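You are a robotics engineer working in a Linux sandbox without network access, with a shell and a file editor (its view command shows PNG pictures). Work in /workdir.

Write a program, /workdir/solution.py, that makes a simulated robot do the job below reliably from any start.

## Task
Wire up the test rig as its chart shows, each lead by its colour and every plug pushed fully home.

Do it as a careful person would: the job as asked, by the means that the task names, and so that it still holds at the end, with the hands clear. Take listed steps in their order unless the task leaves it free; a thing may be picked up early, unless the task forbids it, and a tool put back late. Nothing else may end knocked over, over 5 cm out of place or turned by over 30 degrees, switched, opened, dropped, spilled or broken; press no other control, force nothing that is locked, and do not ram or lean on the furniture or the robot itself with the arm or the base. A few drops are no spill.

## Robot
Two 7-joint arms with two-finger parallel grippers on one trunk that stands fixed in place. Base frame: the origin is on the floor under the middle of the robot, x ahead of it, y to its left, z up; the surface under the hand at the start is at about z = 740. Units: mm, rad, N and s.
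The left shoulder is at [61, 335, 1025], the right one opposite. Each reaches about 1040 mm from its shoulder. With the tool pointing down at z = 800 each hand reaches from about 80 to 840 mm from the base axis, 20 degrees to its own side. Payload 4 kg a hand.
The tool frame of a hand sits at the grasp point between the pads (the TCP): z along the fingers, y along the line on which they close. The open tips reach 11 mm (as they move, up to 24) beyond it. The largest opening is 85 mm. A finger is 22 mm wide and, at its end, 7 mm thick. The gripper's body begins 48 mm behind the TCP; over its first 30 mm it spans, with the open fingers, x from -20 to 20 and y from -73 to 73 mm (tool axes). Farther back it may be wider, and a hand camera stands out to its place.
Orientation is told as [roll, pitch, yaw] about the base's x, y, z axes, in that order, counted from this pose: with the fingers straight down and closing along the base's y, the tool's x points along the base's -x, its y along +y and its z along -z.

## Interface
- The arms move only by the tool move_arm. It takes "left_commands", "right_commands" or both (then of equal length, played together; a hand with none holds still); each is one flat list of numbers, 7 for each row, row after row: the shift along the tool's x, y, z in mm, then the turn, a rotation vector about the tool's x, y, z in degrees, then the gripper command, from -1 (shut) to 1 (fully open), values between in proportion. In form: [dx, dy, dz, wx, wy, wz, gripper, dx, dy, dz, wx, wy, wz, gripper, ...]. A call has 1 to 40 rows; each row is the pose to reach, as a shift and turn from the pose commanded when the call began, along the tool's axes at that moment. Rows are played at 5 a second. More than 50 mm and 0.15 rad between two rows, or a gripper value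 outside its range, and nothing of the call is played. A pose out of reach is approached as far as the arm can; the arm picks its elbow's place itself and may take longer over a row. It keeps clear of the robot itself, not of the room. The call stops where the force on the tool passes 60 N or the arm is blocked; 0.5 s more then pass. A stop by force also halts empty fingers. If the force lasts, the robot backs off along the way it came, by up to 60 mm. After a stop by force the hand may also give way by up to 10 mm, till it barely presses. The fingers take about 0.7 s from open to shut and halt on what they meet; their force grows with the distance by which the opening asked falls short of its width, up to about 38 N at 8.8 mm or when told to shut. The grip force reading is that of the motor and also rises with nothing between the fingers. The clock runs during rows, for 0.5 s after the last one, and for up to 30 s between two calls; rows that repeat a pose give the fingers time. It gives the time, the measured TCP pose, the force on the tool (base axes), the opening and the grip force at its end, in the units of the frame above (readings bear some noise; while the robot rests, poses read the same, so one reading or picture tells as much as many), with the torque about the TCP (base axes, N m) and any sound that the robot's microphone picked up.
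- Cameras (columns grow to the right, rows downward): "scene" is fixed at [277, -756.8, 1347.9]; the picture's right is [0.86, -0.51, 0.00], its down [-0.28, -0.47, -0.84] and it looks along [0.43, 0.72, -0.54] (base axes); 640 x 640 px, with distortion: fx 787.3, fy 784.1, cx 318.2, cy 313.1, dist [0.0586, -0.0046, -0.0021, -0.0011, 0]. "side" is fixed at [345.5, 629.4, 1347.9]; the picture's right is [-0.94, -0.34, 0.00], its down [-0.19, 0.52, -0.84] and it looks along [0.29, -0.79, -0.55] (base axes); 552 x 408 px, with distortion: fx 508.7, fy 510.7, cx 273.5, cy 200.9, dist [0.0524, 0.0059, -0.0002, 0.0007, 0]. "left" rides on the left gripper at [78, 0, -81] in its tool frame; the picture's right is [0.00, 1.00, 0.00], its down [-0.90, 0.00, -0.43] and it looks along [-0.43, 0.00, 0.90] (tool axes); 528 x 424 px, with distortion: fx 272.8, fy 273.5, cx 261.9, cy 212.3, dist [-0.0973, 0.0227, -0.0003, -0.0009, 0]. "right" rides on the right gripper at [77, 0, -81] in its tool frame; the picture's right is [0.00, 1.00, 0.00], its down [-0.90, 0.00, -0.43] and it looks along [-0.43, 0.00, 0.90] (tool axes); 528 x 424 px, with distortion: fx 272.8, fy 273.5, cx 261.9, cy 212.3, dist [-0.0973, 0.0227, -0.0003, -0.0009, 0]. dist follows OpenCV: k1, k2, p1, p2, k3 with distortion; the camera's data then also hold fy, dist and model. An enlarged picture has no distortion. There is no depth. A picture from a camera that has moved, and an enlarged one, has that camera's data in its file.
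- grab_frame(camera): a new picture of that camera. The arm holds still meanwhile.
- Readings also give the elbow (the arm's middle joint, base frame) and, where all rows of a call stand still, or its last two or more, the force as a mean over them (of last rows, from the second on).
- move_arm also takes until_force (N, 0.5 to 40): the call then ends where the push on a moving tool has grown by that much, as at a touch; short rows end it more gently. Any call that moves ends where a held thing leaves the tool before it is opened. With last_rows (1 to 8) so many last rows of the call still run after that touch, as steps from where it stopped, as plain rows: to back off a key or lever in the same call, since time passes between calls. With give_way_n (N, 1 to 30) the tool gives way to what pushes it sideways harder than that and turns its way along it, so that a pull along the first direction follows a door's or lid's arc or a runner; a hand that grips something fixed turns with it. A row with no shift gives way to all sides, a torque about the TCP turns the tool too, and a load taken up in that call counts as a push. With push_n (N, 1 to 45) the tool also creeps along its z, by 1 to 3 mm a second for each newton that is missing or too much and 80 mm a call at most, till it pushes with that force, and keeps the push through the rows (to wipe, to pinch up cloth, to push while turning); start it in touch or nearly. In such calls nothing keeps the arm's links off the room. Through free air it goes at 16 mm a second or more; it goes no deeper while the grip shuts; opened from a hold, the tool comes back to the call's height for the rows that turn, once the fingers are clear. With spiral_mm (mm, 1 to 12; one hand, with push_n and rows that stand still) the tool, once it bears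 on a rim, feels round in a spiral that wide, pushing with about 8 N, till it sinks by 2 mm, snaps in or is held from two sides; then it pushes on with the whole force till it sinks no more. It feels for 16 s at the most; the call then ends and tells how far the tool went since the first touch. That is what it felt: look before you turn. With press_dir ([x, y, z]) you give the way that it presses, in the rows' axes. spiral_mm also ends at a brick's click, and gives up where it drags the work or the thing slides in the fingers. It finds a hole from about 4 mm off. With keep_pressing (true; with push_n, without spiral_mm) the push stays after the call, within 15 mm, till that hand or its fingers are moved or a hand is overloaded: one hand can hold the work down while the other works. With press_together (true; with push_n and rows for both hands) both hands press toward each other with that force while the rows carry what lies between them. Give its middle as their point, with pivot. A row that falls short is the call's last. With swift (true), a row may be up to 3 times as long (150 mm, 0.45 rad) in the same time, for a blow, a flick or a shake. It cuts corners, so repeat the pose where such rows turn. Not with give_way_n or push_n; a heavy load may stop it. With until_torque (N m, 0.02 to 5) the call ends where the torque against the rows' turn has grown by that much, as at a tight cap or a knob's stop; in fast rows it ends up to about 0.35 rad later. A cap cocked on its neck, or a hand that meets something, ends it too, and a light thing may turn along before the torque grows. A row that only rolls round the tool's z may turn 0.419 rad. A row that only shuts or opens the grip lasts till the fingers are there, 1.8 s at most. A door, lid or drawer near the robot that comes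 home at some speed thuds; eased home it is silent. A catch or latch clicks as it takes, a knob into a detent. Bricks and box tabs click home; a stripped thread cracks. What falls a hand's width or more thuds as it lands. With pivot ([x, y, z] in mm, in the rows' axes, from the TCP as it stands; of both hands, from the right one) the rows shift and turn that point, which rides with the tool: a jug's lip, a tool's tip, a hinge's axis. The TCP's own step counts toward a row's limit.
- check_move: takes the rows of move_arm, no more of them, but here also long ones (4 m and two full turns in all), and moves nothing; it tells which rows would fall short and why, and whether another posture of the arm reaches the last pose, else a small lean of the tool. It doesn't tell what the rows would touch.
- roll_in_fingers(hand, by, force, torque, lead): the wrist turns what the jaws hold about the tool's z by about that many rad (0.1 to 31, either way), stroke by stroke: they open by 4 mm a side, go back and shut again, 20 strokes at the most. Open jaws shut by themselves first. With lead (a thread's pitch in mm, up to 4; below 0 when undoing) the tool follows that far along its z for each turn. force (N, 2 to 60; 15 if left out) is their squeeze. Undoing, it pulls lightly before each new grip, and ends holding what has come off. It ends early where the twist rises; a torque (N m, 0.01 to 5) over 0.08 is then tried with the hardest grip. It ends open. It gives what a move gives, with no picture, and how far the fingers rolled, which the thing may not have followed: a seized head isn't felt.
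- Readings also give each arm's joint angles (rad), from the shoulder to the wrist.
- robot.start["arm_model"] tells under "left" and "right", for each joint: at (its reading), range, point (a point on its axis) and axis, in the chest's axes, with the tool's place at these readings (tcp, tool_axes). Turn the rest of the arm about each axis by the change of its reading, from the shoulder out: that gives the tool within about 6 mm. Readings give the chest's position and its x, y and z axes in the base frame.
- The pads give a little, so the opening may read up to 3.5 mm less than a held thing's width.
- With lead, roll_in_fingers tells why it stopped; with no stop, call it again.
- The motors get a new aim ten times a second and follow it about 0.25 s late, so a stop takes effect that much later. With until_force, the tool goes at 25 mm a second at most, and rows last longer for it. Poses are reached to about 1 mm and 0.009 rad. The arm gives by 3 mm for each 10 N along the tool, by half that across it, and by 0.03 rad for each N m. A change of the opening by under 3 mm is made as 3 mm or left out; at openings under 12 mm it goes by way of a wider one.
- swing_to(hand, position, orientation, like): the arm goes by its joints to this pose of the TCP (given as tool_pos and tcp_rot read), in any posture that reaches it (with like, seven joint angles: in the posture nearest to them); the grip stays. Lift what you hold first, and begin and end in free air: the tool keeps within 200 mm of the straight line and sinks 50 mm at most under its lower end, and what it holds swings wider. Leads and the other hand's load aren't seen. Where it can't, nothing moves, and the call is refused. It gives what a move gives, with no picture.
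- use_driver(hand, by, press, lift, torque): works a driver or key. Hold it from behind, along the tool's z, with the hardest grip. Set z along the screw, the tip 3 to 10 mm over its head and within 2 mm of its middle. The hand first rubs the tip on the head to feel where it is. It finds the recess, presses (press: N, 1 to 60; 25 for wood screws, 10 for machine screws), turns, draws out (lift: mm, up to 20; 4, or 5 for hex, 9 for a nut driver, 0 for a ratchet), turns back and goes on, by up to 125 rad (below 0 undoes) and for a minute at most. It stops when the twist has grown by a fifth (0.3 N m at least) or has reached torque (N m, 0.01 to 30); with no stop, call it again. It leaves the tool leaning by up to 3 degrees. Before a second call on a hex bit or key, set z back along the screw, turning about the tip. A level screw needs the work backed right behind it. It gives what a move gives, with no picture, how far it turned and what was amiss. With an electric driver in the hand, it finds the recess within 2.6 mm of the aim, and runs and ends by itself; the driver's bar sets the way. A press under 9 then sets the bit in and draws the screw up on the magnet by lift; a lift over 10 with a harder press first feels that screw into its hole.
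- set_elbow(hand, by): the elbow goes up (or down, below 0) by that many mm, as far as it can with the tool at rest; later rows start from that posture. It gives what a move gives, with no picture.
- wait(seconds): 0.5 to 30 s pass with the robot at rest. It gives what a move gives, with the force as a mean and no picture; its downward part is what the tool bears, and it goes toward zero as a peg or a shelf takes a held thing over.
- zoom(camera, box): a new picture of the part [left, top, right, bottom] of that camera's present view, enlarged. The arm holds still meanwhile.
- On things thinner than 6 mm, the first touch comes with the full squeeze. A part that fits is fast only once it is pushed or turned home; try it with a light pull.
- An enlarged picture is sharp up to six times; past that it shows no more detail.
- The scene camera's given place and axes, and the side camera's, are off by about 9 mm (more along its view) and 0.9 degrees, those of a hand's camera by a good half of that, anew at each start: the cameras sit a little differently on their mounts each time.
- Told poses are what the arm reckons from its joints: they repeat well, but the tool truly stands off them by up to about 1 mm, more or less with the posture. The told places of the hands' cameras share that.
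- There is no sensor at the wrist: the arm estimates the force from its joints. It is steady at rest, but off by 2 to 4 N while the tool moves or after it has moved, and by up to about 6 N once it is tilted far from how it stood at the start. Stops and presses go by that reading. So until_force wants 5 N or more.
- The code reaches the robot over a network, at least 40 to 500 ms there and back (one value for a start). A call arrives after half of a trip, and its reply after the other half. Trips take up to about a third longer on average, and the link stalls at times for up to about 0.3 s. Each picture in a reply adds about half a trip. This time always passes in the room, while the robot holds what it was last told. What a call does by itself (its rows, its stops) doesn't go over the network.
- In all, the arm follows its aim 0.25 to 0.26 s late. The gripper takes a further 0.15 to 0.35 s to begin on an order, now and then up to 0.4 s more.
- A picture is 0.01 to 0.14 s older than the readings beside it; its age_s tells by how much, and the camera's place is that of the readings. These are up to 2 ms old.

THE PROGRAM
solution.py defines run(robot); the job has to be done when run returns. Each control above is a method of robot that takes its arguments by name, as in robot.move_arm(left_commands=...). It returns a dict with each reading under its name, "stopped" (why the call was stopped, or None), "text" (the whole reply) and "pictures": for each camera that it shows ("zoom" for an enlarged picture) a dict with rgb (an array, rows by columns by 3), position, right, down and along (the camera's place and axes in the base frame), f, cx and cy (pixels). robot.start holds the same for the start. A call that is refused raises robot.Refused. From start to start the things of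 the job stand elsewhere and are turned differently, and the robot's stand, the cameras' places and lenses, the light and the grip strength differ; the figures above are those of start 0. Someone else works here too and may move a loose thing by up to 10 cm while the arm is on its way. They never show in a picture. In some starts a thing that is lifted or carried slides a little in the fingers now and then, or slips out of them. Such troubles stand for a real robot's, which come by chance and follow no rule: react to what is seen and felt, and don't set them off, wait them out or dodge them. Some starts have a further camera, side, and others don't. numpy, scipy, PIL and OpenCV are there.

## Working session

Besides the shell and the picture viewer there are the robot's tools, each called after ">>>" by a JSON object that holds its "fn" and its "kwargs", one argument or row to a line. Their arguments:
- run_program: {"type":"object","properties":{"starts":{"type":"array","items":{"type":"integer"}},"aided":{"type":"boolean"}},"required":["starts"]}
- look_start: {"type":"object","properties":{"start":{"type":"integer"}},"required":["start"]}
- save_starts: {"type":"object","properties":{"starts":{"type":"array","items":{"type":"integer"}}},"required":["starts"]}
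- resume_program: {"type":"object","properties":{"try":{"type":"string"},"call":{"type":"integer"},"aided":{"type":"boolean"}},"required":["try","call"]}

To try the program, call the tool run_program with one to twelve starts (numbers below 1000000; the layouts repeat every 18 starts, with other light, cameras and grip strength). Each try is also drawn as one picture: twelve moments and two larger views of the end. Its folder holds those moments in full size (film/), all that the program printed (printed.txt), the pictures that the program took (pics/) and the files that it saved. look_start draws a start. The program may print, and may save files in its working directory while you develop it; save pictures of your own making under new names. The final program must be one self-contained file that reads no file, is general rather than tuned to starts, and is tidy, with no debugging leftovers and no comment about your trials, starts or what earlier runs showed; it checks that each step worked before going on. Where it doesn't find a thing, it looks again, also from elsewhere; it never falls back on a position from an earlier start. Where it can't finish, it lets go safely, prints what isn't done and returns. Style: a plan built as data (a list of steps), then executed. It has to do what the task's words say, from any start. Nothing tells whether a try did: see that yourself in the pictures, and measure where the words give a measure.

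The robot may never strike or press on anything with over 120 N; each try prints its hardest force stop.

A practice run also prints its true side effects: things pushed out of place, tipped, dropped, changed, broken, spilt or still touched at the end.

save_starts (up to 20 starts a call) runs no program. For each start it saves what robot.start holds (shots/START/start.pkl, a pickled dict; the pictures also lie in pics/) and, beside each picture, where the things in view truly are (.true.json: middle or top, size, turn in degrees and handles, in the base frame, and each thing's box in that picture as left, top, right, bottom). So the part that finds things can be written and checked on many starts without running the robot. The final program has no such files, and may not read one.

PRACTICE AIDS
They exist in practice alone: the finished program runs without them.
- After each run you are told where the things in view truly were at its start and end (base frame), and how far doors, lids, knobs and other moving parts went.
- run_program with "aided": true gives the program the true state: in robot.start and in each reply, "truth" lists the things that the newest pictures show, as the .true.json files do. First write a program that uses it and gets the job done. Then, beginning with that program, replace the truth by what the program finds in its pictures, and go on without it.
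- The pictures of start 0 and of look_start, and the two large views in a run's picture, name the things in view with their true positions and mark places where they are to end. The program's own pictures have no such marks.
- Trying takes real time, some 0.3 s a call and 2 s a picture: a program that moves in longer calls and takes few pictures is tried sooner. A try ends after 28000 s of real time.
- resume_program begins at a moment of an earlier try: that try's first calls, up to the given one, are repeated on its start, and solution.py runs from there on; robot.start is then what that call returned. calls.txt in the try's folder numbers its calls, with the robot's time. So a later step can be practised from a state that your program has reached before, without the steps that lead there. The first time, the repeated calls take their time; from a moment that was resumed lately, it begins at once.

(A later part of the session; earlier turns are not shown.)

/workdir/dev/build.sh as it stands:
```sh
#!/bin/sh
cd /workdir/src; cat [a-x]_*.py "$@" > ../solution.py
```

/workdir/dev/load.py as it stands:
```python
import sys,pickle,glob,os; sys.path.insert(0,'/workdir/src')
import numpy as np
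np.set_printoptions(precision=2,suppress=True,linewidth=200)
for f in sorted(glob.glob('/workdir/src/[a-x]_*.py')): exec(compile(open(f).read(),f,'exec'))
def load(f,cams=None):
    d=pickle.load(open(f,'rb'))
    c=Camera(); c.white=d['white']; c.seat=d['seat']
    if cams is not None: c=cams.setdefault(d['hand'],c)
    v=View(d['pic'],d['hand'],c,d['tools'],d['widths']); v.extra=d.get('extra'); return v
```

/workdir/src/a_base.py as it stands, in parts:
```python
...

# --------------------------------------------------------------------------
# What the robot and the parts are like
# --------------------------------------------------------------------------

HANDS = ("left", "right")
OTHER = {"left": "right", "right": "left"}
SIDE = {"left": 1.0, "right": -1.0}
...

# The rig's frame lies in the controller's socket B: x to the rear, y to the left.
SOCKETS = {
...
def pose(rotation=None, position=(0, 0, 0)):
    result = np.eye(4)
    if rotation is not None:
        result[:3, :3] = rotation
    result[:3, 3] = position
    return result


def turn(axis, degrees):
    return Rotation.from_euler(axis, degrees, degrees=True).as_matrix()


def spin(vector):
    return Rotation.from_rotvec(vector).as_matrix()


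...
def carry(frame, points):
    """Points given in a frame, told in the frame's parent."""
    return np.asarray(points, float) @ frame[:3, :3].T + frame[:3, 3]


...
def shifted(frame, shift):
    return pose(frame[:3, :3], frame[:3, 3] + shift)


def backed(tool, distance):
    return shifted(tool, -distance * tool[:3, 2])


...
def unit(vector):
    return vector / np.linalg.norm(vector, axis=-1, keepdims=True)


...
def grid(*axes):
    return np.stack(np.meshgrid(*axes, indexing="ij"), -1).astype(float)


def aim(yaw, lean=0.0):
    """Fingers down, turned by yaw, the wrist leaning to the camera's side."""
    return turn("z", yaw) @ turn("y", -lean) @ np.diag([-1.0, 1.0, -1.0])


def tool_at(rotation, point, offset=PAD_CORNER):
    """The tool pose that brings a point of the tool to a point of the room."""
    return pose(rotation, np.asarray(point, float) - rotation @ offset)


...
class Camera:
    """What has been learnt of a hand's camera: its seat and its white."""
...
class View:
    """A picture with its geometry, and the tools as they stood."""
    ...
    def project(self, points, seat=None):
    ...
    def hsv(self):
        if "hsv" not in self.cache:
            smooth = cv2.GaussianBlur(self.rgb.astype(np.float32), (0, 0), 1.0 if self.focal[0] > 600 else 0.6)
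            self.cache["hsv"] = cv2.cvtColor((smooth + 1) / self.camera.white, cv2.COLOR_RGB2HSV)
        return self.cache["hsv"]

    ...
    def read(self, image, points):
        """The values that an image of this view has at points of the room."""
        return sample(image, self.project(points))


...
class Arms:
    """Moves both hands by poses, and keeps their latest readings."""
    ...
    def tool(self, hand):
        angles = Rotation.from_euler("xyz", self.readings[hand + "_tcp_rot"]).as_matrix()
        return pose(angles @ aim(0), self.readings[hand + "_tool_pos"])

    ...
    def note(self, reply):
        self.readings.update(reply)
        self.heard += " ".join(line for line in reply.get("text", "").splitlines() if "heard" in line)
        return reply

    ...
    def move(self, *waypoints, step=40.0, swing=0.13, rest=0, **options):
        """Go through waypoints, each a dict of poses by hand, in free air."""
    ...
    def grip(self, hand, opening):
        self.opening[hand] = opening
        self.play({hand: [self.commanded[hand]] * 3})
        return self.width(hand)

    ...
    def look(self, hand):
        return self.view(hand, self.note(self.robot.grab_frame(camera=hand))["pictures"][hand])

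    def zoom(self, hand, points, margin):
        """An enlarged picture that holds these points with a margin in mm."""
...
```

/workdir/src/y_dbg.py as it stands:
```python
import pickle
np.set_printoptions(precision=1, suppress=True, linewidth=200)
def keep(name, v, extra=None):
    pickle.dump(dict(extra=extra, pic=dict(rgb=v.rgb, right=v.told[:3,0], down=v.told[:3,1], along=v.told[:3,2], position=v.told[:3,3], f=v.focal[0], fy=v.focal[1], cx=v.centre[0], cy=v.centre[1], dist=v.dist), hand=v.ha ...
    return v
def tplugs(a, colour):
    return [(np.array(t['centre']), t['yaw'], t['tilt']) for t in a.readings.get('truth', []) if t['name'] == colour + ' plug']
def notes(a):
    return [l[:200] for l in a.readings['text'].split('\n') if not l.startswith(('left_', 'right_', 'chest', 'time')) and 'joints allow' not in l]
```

View /workdir/runs/010_start0/film.png

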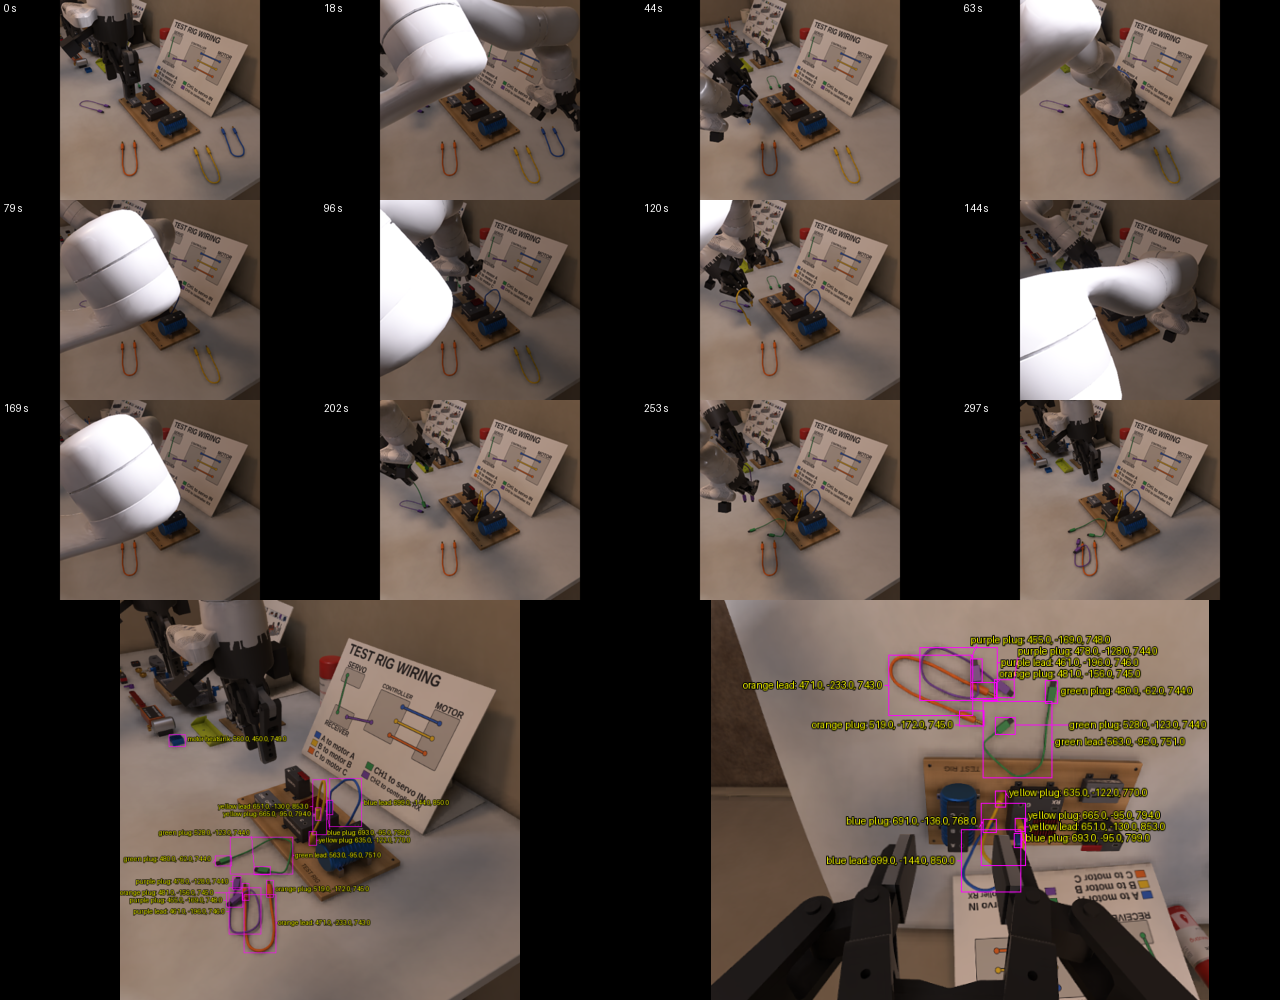

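```bash
cd /workdir; cat > dev/mp.py <<'E'
import sys,pickle,cv2,numpy as np,os
cols=int(sys.argv[1]); sz=int(sys.argv[2]); ims=[]
for f in sys.argv[3:]:
    im=pickle.load(open(f,'rb'))['pic']['rgb'][:,:,::-1] if f.endswith('pkl') else cv2.imread(f)
    im=cv2.resize(im,(sz,int(sz*424/528)),interpolation=cv2.INTER_AREA); im=(255*(im/255.)**.8).astype(np.uint8)
    cv2.putText(im,os.path.basename(f)[:-4],(4,14),0,0.45,(0,255,0),1); ims.append(im)
while len(ims)%cols: ims.append(ims[0]*0)
cv2.imwrite('/workdir/tmp/m.png',np.vstack([np.hstack(ims[i:i+cols]) for i in range(0,len(ims),cols)]))
E
python3 dev/mp.py 5 360 runs/010_start0/0{01,02,03,04,05,06,07,08,09,10,11,12,13,14,15,16,17,18,19,20}_*.pkl
```

```text
(no output)
```

View /workdir/tmp/m.png

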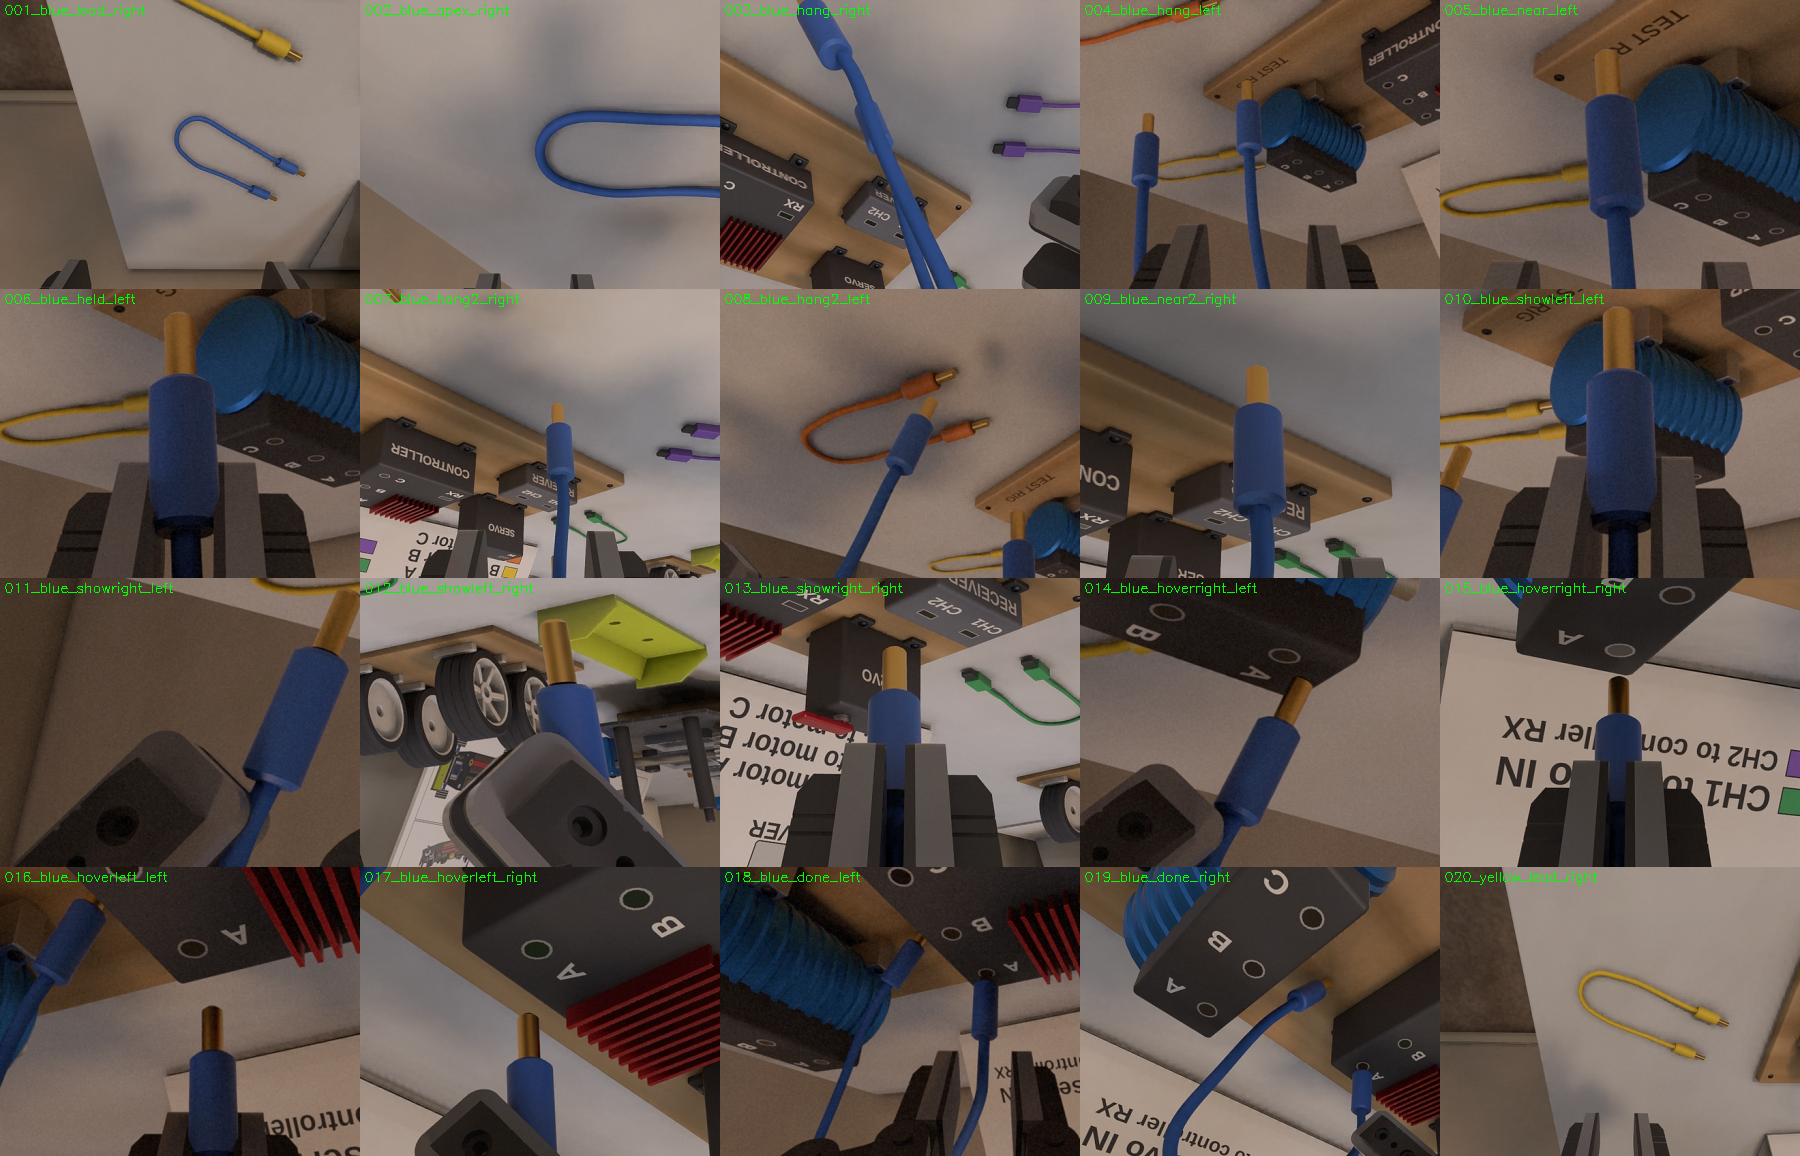

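```bash
cd /workdir/src; cat > z_hull.py <<'E'
def run(robot):
    a = Arms(robot)
    def go(tag, *w, **kw):
        try: a.move(*w, **kw)
        except Trouble as e: print('  TROUBLE', tag, e, notes(a))
    def poll(tag, colour, n):
        print(tag)
        for i in range(n):
            r = a.note(robot.check_move(left_commands=[0, 0, 0, 0, 0, 0, 0])) if i % 6 != 5 else a.note(robot.wait(seconds=1.5))
            print('   ', r.get('time_s'), [(p[0].tolist(), p[2]) for p in tplugs(a, colour)])
    a.opening['left'] = 26
    go('out', {'right': pose(aim(0), [300, -330, 1100]), 'left': pose(aim(0), [480, 100, 950])})
    sc = robot.start['pictures']['scene']; z = np.array(sc['down'])
    base = spin(unit(np.cross([0, 0, -1], z)) * np.arccos(-z[2]))
    for k, y in enumerate((-30, 15, 60, 105)):
        go('pose', {'left': pose(base @ aim(y), [520, -50, 860])}, rest=1)
        r = a.note(robot.zoom(camera='scene', box=[60, 60, 520, 520]))
        pickle.dump((r['pictures']['zoom'], a.tool('left')), open('hull%d.pk' % k, 'wb'))
    go('back', {'left': pose(aim(0), [480, 200, 1000])})
    hub = np.array([495, -75, 890.])
    for colour, H, apex, y in (('orange', 'right', [453, -274.5, 740], -23), ('purple', 'left', [439.3, 183.6, 740], 32)):
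        T = OTHER[H]; yh = -SIDE[H] * 45; a.opening[H] = 24; a.opening[T] = 26
        down = tool_at(aim(y, 30), apex + turn('z', y) @ [-3, 0, -0.2])
        go('hover', {H: shifted(down, [0, 0, 60]), T: tool_at(aim(-yh, 40), hub + turn('z', -yh) @ [-120, 0, 60])}, rest=1)
        go('down', {H: down}, step=15, rest=1); print(a.grip(H, 0))
        go('lift', {H: shifted(down, [0, -SIDE[H] * 60, 100])}, {H: shifted(down, [0, -SIDE[H] * 100, 230])}, {H: tool_at(aim(yh, 30), hub + turn('z', yh) @ [-18, 0, 124])}, step=30)
        a.look(T); poll('hang', colour, 24)
        p = max(tplugs(a, colour), key=lambda p: p[0] @ turn('z', yh)[:, 0])[0] - [0, 0, 5.5]
        g = tool_at(aim(-yh, 40), p + turn('z', -yh) @ [0, 0, 6])
        go('near', {T: backed(g, 40)}); go('take', {T: g}, step=12, rest=1); print(a.grip(T, 0)); a.grip(H, 26)
        go('off', {H: backed(a.commanded[H], 40)}, {H: shifted(a.commanded[H], turn('z', yh) @ [-130, 0, 20])}, step=25)
        go('up', {T: shifted(a.commanded[T], [0, -SIDE[H] * 40, 80])})
        a.look(H); poll('hang2', colour, 24)
        go('drop', {H: pose(aim(0), [480, SIDE[H] * 300, 1050])}, {T: tool_at(aim(0, 30), [430, SIDE[T] * 100 - (150 if T == 'right' else 200), 830])}); a.grip(T, 40)
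        go('drop', {T: pose(aim(0), [480, SIDE[T] * 200, 1050])})
E
../dev/build.sh y_dbg.py z_hull.py
```

```text
(no output)
```

>>> {"fn": "run_program", "kwargs": {
  "starts": [0],
  "aided": true
}}

```text
start 0: the program ran to its end; ended at 118 s after 136 calls; force stops 0; side effects: none; picture: runs/011_start0/film.png
truly, at the start (base frame, mm): blue lead middle [808.0, -359.0, 743.0]; blue plug middle [824.0, -283.0, 745.0], turned -27.0 degrees; blue plug middle [862.0, -302.0, 745.0], turned -27.0 degrees; yellow lead middle [668.0, -389.0, 743.0]; yellow plug middle [677.0, -311.0, 745.0], turned -22.0 degrees; yellow plug middle [716.0, -326.0, 745.0], turned -22.0 degrees; orange lead middle [471.0, -233.0, 743.0]; orange plug middle [481.0, -156.0, 745.0], turned -23.0 degrees; orange plug middle [519.0, -172.0, 745.0], turned -23.0 degrees; green lead middle [711.0, 235.0, 742.0]; green plug middle [672.0, 171.0, 743.0], turned -14.0 degrees; green plug middle [713.0, 161.0, 743.0], turned -14.0 degrees; purple lead middle [468.0, 144.0, 742.0]; purple plug middle [488.0, 73.0, 743.0], turned 32.0 degrees; purple plug middle [523.0, 95.0, 743.0], turned 32.0 degrees
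truly, at the end (base frame, mm): blue lead middle [808.0, -359.0, 743.0]; blue plug middle [824.0, -283.0, 745.0], turned -27.0 degrees; blue plug middle [862.0, -302.0, 745.0], turned -27.0 degrees; yellow lead middle [668.0, -389.0, 743.0]; yellow plug middle [677.0, -311.0, 745.0], turned -22.0 degrees; yellow plug middle [716.0, -326.0, 745.0], turned -22.0 degrees; orange lead middle [518.0, -157.0, 743.0]; orange plug middle [442.0, -142.0, 745.0], turned 64.0 degrees; orange plug middle [453.0, -126.0, 745.0], turned 87.0 degrees; green lead middle [711.0, 235.0, 742.0]; green plug middle [672.0, 171.0, 743.0], turned -14.0 degrees; green plug middle [713.0, 161.0, 743.0], turned -14.0 degrees; purple lead middle [472.0, -239.0, 745.0]; purple plug middle [492.0, -146.0, 746.0], turned -30.0 degrees; purple plug middle [515.0, -231.0, 744.0], turned 20.0 degrees; motor heatsink middle [560.0, 450.0, 749.0], turned -90.0 degrees
.0], 1)]
    83.8 [([478.0, -62.0, 893.0], 1), ([496.0, -80.0, 894.0], 1)]
    None [([478.0, -62.0, 893.0], 1), ([496.0, -80.0, 894.0], 1)]
    None [([478.0, -62.0, 893.0], 1), ([496.0, -80.0, 894.0], 1)]
    None [([478.0, -62.0, 893.0], 1), ([496.0, -80.0, 894.0], 1)]
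    None [([478.0, -62.0, 893.0], 1), ([496.0, -80.0, 894.0], 1)]
    None [([478.0, -62.0, 893.0], 1), ([496.0, -80.0, 894.0], 1)]
    86.5 [([478.0, -62.0, 893.0], 1), ([496.0, -80.0, 894.0], 1)]
    None [([478.0, -62.0, 893.0], 1), ([496.0, -80.0, 894.0], 1)]
    None [([478.0, -62.0, 893.0], 1), ([496.0, -80.0, 894.0], 1)]
    None [([478.0, -62.0, 893.0], 1), ([496.0, -80.0, 894.0], 1)]
    None [([478.0, -62.0, 893.0], 1), ([496.0, -80.0, 894.0], 1)]
    None [([478.0, -62.0, 893.0], 1), ([496.0, -80.0, 894.0], 1)]
    89.1 [([478.0, -62.0, 893.0], 1), ([496.0, -80.0, 894.0], 1)]
11.2
hang2
    None [([476.0, -109.0, 821.0], 12), ([496.0, -120.0, 974.0], 1)]
    None [([476.0, -107.0, 821.0], 11), ([496.0, -120.0, 974.0], 1)]
    None [([475.0, -106.0, 820.0], 10), ([496.0, -120.0, 974.0], 1)]
    None [([475.0, -105.0, 820.0], 10), ([496.0, -120.0, 974.0], 1)]
    None [([475.0, -104.0, 820.0], 10), ([496.0, -120.0, 974.0], 1)]
    101.9 [([476.0, -98.0, 816.0], 7), ([496.0, -120.0, 974.0], 1)]
    None [([476.0, -98.0, 816.0], 7), ([496.0, -120.0, 974.0], 1)]
    None [([476.0, -98.0, 815.0], 7), ([496.0, -120.0, 974.0], 1)]
    None [([476.0, -98.0, 815.0], 7), ([496.0, -120.0, 974.0], 1)]
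    None [([476.0, -98.0, 815.0], 7), ([496.0, -120.0, 974.0], 1)]
    None [([476.0, -98.0, 815.0], 7), ([496.0, -120.0, 974.0], 1)]
    104.5 [([477.0, -99.0, 814.0], 7), ([496.0, -120.0, 974.0], 1)]
    None [([477.0, -99.0, 814.0], 7), ([496.0, -120.0, 974.0], 1)]
    None [([477.0, -99.0, 814.0], 7), ([496.0, -120.0, 974.0], 1)]
    None [([477.0, -99.0, 814.0], 7), ([496.0, -120.0, 974.0], 1)]
    None [([477.0, -99.0, 814.0], 7), ([496.0, -120.0, 974.0], 1)]
    None [([477.0, -99.0, 814.0], 7), ([496.0, -120.0, 974.0], 1)]
    107.2 [([477.0, -99.0, 813.0], 7), ([496.0, -120.0, 974.0], 1)]
    None [([477.0, -99.0, 813.0], 7), ([496.0, -120.0, 974.0], 1)]
    None [([477.0, -99.0, 813.0], 7), ([496.0, -120.0, 974.0], 1)]
    None [([477.0, -99.0, 813.0], 7), ([496.0, -120.0, 974.0], 1)]
    None [([477.0, -99.0, 813.0], 7), ([496.0, -120.0, 974.0], 1)]
    None [([477.0, -99.0, 813.0], 7), ([496.0, -120.0, 974.0], 1)]
    109.9 [([477.0, -99.0, 812.0], 7), ([496.0, -120.0, 974.0], 1)]
```

```bash
cd /workdir; head -80 runs/011_start0/printed.txt | cut -c1-200 | sed 's/\.0//g'; cat > dev/hullv.py <<'E'
from load import *
ims=[]
for k in range(4):
    pic,T=pickle.load(open(f'/workdir/runs/011_start0/hull{k}.pk','rb'))
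    v=View(pic,'left',Camera(),None,None); z=T[:3,2]; s=unit(np.cross(z,T[:3,3]-v.eye))
    P=T[:3,3]+grid(np.arange(-380,40,.7),np.arange(-160,160,.7))@np.array([z,s])
    im=cv2.remap(v.rgb,v.project(P).astype(np.float32),None,cv2.INTER_LINEAR)[:,:,::-1].copy(); im=(255*(im/255.)**.7).astype(np.uint8)
    for zz in range(-350,41,50): cv2.line(im,(0,int((zz+380)/.7)),(999,int((zz+380)/.7)),(0,0,255),1); cv2.putText(im,str(zz),(0,int((zz+380)/.7)),0,.4,(0,255,255))
    for ss in range(-150,151,50): cv2.line(im,(int((ss+160)/.7),0),(int((ss+160)/.7),999),(0,0,255),1); cv2.putText(im,str(ss),(int((ss+160)/.7),12),0,.4,(0,255,255))
    cv2.putText(im,'right=tool %s'%(T[:3,:3].T@s).round(2),(10,590),0,.5,(0,255,0),2); ims.append(im)
cv2.imwrite('/workdir/tmp/m.png',np.hstack(ims))
E
cd dev; python3 hullv.py
```

```text
3.2
hang
    None [([446, -102, 897], 11), ([510, -108, 887], 20)]
    None [([449, -105, 896], 9), ([506, -105, 885], 17)]
    None [([452, -108, 895], 7), ([501, -101, 884], 14)]
    None [([454, -110, 895], 6), ([497, -97, 883], 12)]
    None [([456, -112, 895], 6), ([494, -94, 883], 10)]
    28.6 [([458, -113, 895], 6), ([485, -86, 882], 6)]
    None [([458, -113, 895], 6), ([485, -86, 882], 6)]
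    None [([457, -113, 895], 6), ([485, -86, 882], 6)]
    None [([457, -113, 895], 6), ([485, -86, 882], 6)]
    None [([457, -113, 895], 6), ([485, -86, 882], 6)]
    None [([457, -113, 895], 6), ([485, -86, 882], 6)]
    31.2 [([457, -113, 895], 6), ([485, -86, 882], 6)]
    None [([457, -113, 895], 6), ([485, -86, 882], 6)]
    None [([457, -113, 895], 6), ([485, -86, 882], 6)]
    None [([457, -113, 895], 6), ([485, -86, 882], 6)]
    None [([457, -113, 895], 6), ([485, -86, 882], 6)]
    None [([457, -113, 895], 6), ([485, -86, 882], 6)]
    33.9 [([457, -113, 895], 6), ([485, -86, 882], 6)]
    None [([457, -113, 895], 6), ([485, -86, 882], 6)]
    None [([457, -113, 895], 6), ([485, -86, 882], 6)]
    None [([457, -113, 895], 6), ([485, -86, 882], 6)]
    None [([457, -113, 895], 6), ([485, -86, 882], 6)]
    None [([457, -113, 895], 6), ([485, -86, 882], 6)]
    36.6 [([457, -113, 895], 6), ([485, -86, 882], 6)]
10.4
hang2
    None [([452, -67, 905], 18), ([484, -46, 962], 2)]
    None [([451, -68, 904], 17), ([484, -46, 962], 2)]
    None [([451, -70, 903], 17), ([484, -46, 962], 2)]
    None [([451, -71, 903], 16), ([484, -46, 962], 2)]
    None [([451, -72, 902], 16), ([484, -46, 962], 2)]
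    49.6 [([451, -76, 901], 15), ([484, -46, 962], 2)]
    None [([451, -76, 901], 15), ([484, -46, 962], 2)]
    None [([451, -76, 901], 15), ([484, -46, 962], 2)]
    None [([451, -76, 901], 15), ([484, -46, 962], 2)]
    None [([451, -76, 901], 15), ([484, -46, 962], 2)]
    None [([451, -76, 901], 15), ([484, -46, 962], 2)]
    52.2 [([451, -76, 901], 15), ([484, -46, 962], 2)]
    None [([451, -76, 901], 15), ([484, -46, 962], 2)]
    None [([451, -76, 901], 15), ([484, -46, 962], 2)]
    None [([451, -76, 901], 15), ([484, -46, 962], 2)]
    None [([451, -76, 901], 15), ([484, -46, 962], 2)]
    None [([451, -76, 901], 15), ([484, -46, 962], 2)]
    54.9 [([451, -76, 901], 15), ([484, -46, 962], 2)]
    None [([451, -76, 901], 15), ([484, -46, 962], 2)]
    None [([451, -76, 901], 15), ([484, -46, 962], 2)]
    None [([451, -76, 901], 15), ([484, -46, 962], 2)]
    None [([451, -76, 901], 15), ([484, -46, 962], 2)]
    None [([451, -76, 901], 15), ([484, -46, 962], 2)]
    57.5 [([451, -76, 901], 15), ([484, -46, 962], 2)]
1.3
hang
    None [([478, -61, 893], 1), ([496, -79, 894], 2)]
    None [([478, -61, 893], 1), ([496, -80, 894], 2)]
    None [([478, -61, 893], 1), ([496, -80, 894], 2)]
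    None [([478, -61, 893], 1), ([496, -80, 894], 1)]
    None [([478, -61, 893], 1), ([496, -80, 894], 1)]
    81.1 [([478, -62, 893], 1), ([496, -80, 894], 1)]
    None [([478, -62, 893], 1), ([496, -80, 894], 1)]
    None [([478, -62, 893], 1), ([496, -80, 894], 1)]
    None [([478, -62, 893], 1), ([496, -80, 894], 1)]
    None [([478, -62, 893], 1), ([496, -80, 894], 1)]
    None [([478, -62, 893], 1), ([496, -80, 894], 1)]
    83.8 [([478, -62, 893], 1), ([496, -80, 894], 1)]
    None [([478, -62, 893], 1), ([496, -80, 894], 1)]
    None [([478, -62, 893], 1), ([496, -80, 894], 1)]
    None [([478, -62, 893], 1), ([496, -80, 894], 1)]
    None [([478, -62, 893], 1), ([496, -80, 894], 1)]
    None [([478, -62, 893], 1), ([496, -80, 894], 1)]
    86.5 [([478, -62, 893], 1), ([496, -80, 894], 1)]
    None [([478, -62, 893], 1), ([496, -80, 894], 1)]
    None [([478, -62, 893], 1), ([496, -80, 894], 1)]
    None [([478, -62, 893], 1), ([496, -80, 894], 1)]
    None [([478, -62, 893], 1), ([496, -80, 894], 1)]
    None [([478, -62, 893], 1), ([496, -80, 894], 1)]
    89.1 [([478, -62, 893], 1), ([496, -80, 894], 1)]
11.2
hang2
```

View /workdir/tmp/m.png

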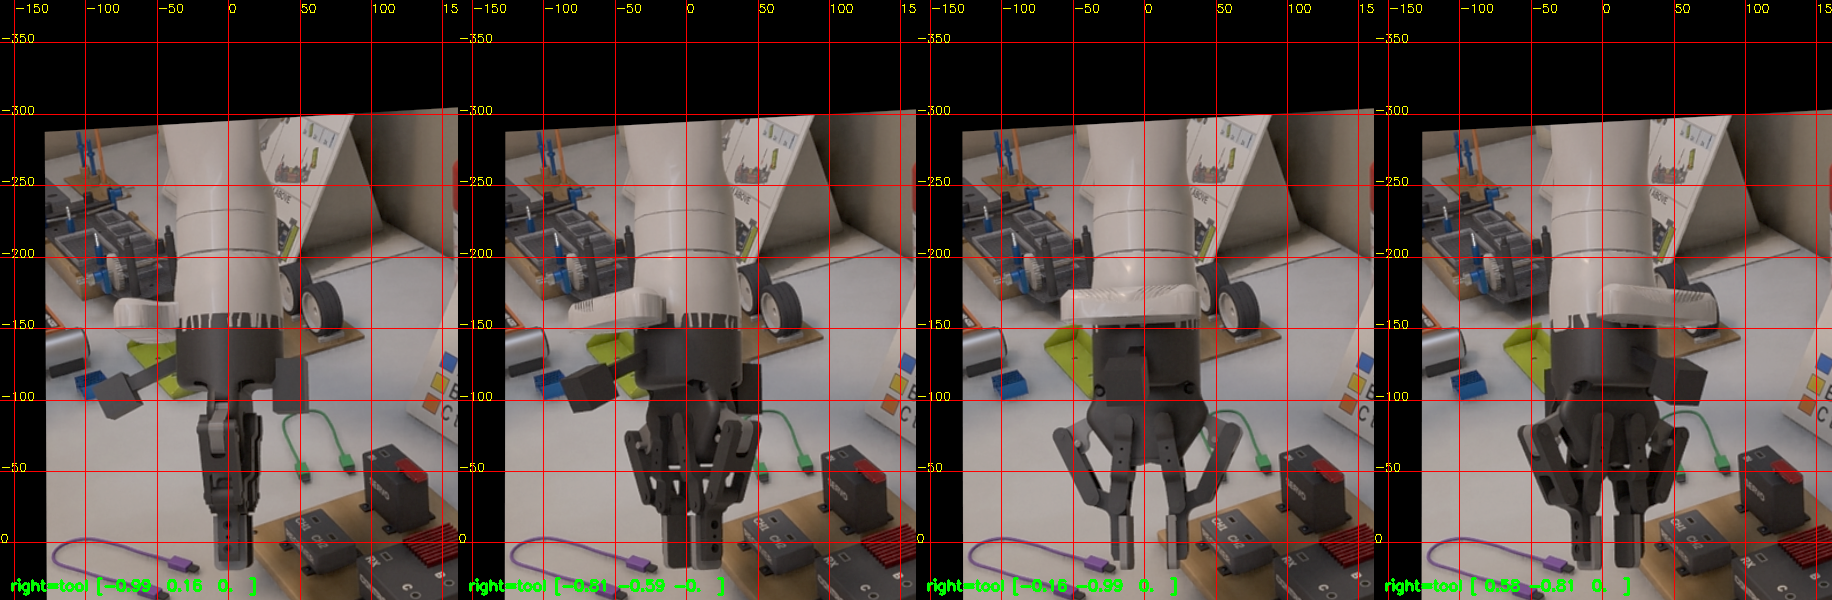

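```bash
cd /workdir/src; python3 - <<'E'
s=open('a_base.py').read()
s=s.replace('''# The rig's frame lies''','''# Balls (x, y, z, radius) that cover a hand with its fingers nearly shut.
HAND_BALLS = np.array(
    [(0, side * y, z, radius) for side in (1, -1) for y, z, radius in
     ((8, 13, 15), (12, -8, 16), (24, -30, 22), (37, -52, 22), (47, -72, 22), (22, -90, 25))]
    + [(0, 0, -65, 25), (0, 0, -125, 42), (0, 0, -165, 42), (0, 0, -210, 42), (0, 0, -260, 48), (0, 0, -310, 55),
       (78, 0, -98, 22), (52, 0, -115, 15), (62, 28, -158, 26), (62, -28, -158, 26), (-42, 0, -107, 28)], float)
SHOULDER, WRIST = np.array([61.0, 335.0, 1025.0]), np.array([0.0, 0.0, -310.0])

# The rig's frame lies''')
s=s.replace('''def aim(yaw, lean=0.0):
    """Fingers down, turned by yaw, the wrist leaning to the camera's side."""
    return turn("z", yaw) @ turn("y", -lean) @ np.diag([-1.0, 1.0, -1.0])
''','''def aim(yaw, lean=0.0, roll=0.0):
    """Fingers down and turned by yaw; the wrist leans to the camera's side and rolls to the right."""
    return turn("z", yaw) @ turn("x", roll) @ turn("y", -lean) @ np.diag([-1.0, 1.0, -1.0])
''')
s=s.replace('''

# --------------------------------------------------------------------------
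# Pictures''','''

def hands_gap(first, second):
    """The room between two hands at these tool poses."""
    centres = carry(first, HAND_BALLS[:, :3])[:, None] - carry(second, HAND_BALLS[:, :3])
    return (np.linalg.norm(centres, axis=-1) - HAND_BALLS[:, 3, None] - HAND_BALLS[:, 3]).min()


def stretch(hand, tool):
    """How far the wrist is from the shoulder."""
    return np.linalg.norm(carry(tool, WRIST) - SHOULDER * [1, SIDE[hand], 1])


# --------------------------------------------------------------------------
# Pictures''',1)
open('a_base.py','w').write(s)
E
cd ../dev; cat > t_gap.py <<'E'
from load import *
hub=np.array([540,0,1000.])
def gp(p,y,l=40): return tool_at(aim(y,l),p)
print('first take: H right')
for yh,yt in ((40,-50),(45,-55),(35,-45)):
  for lh in (10,30):
    for r in (0,15,25):
        H=tool_at(aim(yh,lh,r),hub+[0,0,118]); o=[]
        for a,b,c in ((18,0,0),(0,0,-5),(30,0,10),(18,-20,5),(18,15,0)):
            T=gp(hub+turn('z',yh)@[a,b,c],yt); o.append(min(hands_gap(H,T),hands_gap(H,backed(T,40)),hands_gap(H,backed(T,70))))
        print(yh,yt,lh,r,np.array(o),round(stretch('right',H)))
print('second thick')
for yt in (-50,-65):
  for yh in (30,45,55):
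    for l in (40,48,55):
        T=gp(hub,yt); H=gp(hub+turn('z',yt+90)@[-45,0,-60],yh,l); print(yt,yh,l,[round(hands_gap(T,backed(H,b))) for b in (0,40,70)],round(stretch('right',backed(H,0))),round(stretch('right',backed(H,70))))
print('second thin (T right)')
for yt in (0,20):
  for lt,r in ((0,0),(10,0),(0,20),(10,25),(25,30),(40,30)):
    T=tool_at(aim(yt,lt,r),hub+[0,0,60]); o=[]
    for dy in (-25,0,25):
        H=gp(hub+[0,0,60]+turn('z',yt)@[0,22,-150],yt+dy); o.append(min(hands_gap(T,backed(H,b)) for b in (0,40,70)))
    print(yt,lt,r,np.array(o))
print('side by side')
for yr,yl in ((0,-45),(0,-30),(0,0),(20,-45),(25,-25),(45,-45)):
    print(yr,yl,[round(hands_gap(gp(hub,yr),gp(hub+d,yl))) for d in ([0,100,0],[0,130,0],[0,160,0],[-30,140,50],[20,140,50],[-30,140,80])])
E
python3 t_gap.py
```

```text
first take: H right
40 -50 10 0 [ -6.07  -6.27  -5.04 -23.01   4.47] 685
40 -50 10 15 [ -2.73  -2.71   3.09 -20.65  11.97] 689
40 -50 10 25 [ -0.26  -0.17   5.15 -18.56  14.48] 691
40 -50 30 0 [ -4.73  -6.99   2.52 -21.1    9.52] 577
40 -50 30 15 [ -0.85  -2.7    5.5  -18.31  13.52] 583
40 -50 30 25 [  1.94   0.26   7.86 -15.98  16.38] 584
45 -55 10 0 [ -4.12  -8.01  -0.15 -19.01   6.82] 685
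45 -55 10 15 [ -0.99  -4.35   6.49 -17.13  13.08] 696
45 -55 10 25 [  1.35  -1.75   8.38 -15.37  15.52] 701
45 -55 30 0 [ -1.93  -7.69   6.76 -16.01  11.41] 579
45 -55 30 15 [  1.65  -3.4    9.45 -13.8   15.24] 591
45 -55 30 25 [  4.25  -0.44  11.6  -11.86  17.98] 596
35 -45 10 0 [ -8.32  -4.34  -9.74 -26.96   2.23] 684
35 -45 10 15 [ -4.4   -1.    -0.45 -23.14  10.57] 683
35 -45 10 25 [ -1.87   1.4    1.74 -20.89  13.12] 680
35 -45 30 0 [ -7.45  -6.14  -1.9  -25.53   6.71] 577
35 -45 30 15 [ -3.38  -1.89   1.32 -22.28  11.48] 575
35 -45 30 25 [ -0.47   0.97   3.85 -19.63  14.4 ] 572
second thick
-50 30 40 [11, 28, 33] 379 371
-50 30 48 [24, 41, 49] 334 315
-50 30 55 [37, 51, 58] 297 268
-50 45 40 [18, 36, 42] 383 376
-50 45 48 [33, 45, 53] 339 322
-50 45 55 [42, 51, 63] 304 276
-50 55 40 [23, 37, 45] 396 392
-50 55 48 [38, 44, 56] 357 344
-50 55 55 [41, 50, 66] 325 304
-65 30 40 [18, 36, 42] 380 372
-65 30 48 [33, 45, 53] 335 317
-65 30 55 [42, 51, 63] 299 269
-65 45 40 [24, 36, 46] 382 375
-65 45 48 [37, 43, 57] 338 320
-65 45 55 [41, 49, 67] 303 274
-65 55 40 [27, 34, 46] 394 390
-65 55 48 [34, 41, 56] 354 341
-65 55 55 [40, 47, 64] 322 300
second thin (T right)
0 0 0 [22.65 19.32 14.26]
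0 10 0 [21.81 18.3  13.29]
0 0 20 [25.69 21.31 14.53]
0 10 25 [26.03 21.    4.74]
0 25 30 [ 25.67  14.01 -29.06]
0 40 30 [ 23.79 -14.7  -49.21]
20 0 0 [22.65 19.32 14.26]
20 10 0 [21.81 18.3  13.29]
20 0 20 [25.69 21.31 14.53]
20 10 25 [26.03 21.    4.74]
20 25 30 [ 25.67  14.01 -29.06]
20 40 30 [ 23.79 -14.7  -49.21]
side by side
0 -45 [14, 43, 72, 53, 59, 53]
0 -30 [-2, 27, 56, 44, 46, 52]
0 0 [-38, -8, 22, 24, 27, 34]
20 -45 [35, 64, 94, 73, 82, 76]
25 -25 [16, 46, 76, 66, 69, 75]
45 -45 [57, 87, 117, 99, 108, 104]
```

```bash
cd /workdir/dev; cat > t_col.py <<'E'
from load import *
import re
for d in ('010_start0','010_start14'):
  for f in sorted(glob.glob(f'/workdir/runs/{d}/0*_near*.pkl')+glob.glob(f'/workdir/runs/{d}/0*_hoverleft*.pkl')+glob.glob(f'/workdir/runs/{d}/0*_held*.pkl')):
    v=load(f); e=v.extra; hs=v.hsv()
    if not e['truth']: continue
    c=min(e['truth'],key=lambda p:np.linalg.norm(v.project(p[0])-v.size/2))[0]
    o=[]
    for z in (1,-12):
        P=c+grid(np.arange(-1,1.1,.5),np.arange(-1,1.1,.5),np.arange(-2,2.1,.5)).reshape(-1,3)+[0,0,z]
        o.append(np.median([v.read(np.ascontiguousarray(hs[...,k]),P) for k in range(3)],axis=1))
    P=carry(e['rig'],grid([-57],np.arange(-100,-80,2),np.arange(-10,10,2)).reshape(-1,3))
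    m=np.median([v.read(np.ascontiguousarray(hs[...,k]),P) for k in range(3)],axis=1)
    print(os.path.basename(f)[:-4].ljust(30),o[0],o[1],m if m[0] else '')
E
python3 t_col.py; python3 mp.py 5 360 ../runs/010_start14/*_green_{hang,near,held}_*.pkl ../runs/010_start0/*_purple_{hang,near,held}_*.pkl $(ls ../runs/010_start0/*_purple_var*.pkl | head -1) $(ls ../runs/010_start14/*_green_var*.pkl | head -1)  ../runs/010_start0/*_yellow_{near_,hoverleft,done}*.pkl
```

```text
005_blue_near_left             [224.84   0.66   0.64] [36.71  0.68  1.04] [215.26   0.79   0.66]
006_blue_held_left             [224.46   0.67   0.59] [37.2   0.69  1.01] [215.39   0.79   0.72]
009_blue_near2_right           [224.01   0.66   0.62] [37.1   0.66  0.88] 
016_blue_hoverleft_left        [224.35   0.73   0.54] [25.2   0.85  0.32] 
017_blue_hoverleft_right       [224.41   0.72   0.61] [33.14  0.78  0.4 ] 
024_yellow_near_left           [45.65  0.8   0.92] [36.93  0.67  1.13] [214.97   0.79   0.74]
025_yellow_held_left           [44.88  0.81  0.64] [36.94  0.71  0.9 ] [215.54   0.8    0.74]
028_yellow_near2_right         [46.04  0.77  0.71] [37.09  0.64  0.85] 
035_yellow_hoverleft_left      [43.93  0.84  0.53] [32.26  0.85  0.28] 
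036_yellow_hoverleft_right     [18.44  0.18  0.16] [33.64  0.87  0.25] 
043_green_near_right           [137.71   0.56   0.52] [248.99   0.05   0.21] 
044_green_held_right           [134.63   0.57   0.4 ] [258.02   0.05   0.16] 
057_purple_near_right          [267.63   0.53   0.57] [284.52   0.04   0.17] 
058_purple_held_right          [265.     0.49   0.38] [276.66   0.03   0.17] 
005_blue_near_left             [223.45   0.59   0.72] [238.54   0.06   0.29] [212.69   0.67   0.6 ]
006_blue_held_left             [223.37   0.61   0.67] [0. 0. 0.] 
009_blue_near2_right           [224.24   0.64   0.54] [37.23  0.66  0.85] 
016_blue_hoverleft_left        [223.94   0.67   0.62] [31.97  0.78  0.67] 
017_blue_hoverleft_right       [224.2    0.71   0.51] [31.73  0.84  0.58] 
024_yellow_near_left           [44.21  0.76  0.89] [32.67  0.6   0.84] [213.27   0.74   0.74]
025_yellow_held_left           [43.51  0.72  0.61] [36.71  0.67  0.98] [213.83   0.76   0.72]
028_yellow_near2_right         [45.16  0.75  0.76] [36.93  0.63  0.85] 
035_yellow_hoverleft_left      [44.45  0.8   0.53] [33.97  0.68  0.64] 
036_yellow_hoverleft_right     [17.32  0.17  0.12] [232.91   0.13   0.15] 
043_green_near_right           [130.41   0.53   0.48] [321.41   0.03   0.18] 
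044_green_held_right           [128.84   0.47   0.3 ] [217.82   0.07   0.16] 
057_purple_near_right          [265.74   0.52   0.5 ] [299.53   0.04   0.17] 
058_purple_held_right          [270.4    0.49   0.35] [327.66   0.06   0.15] 
```

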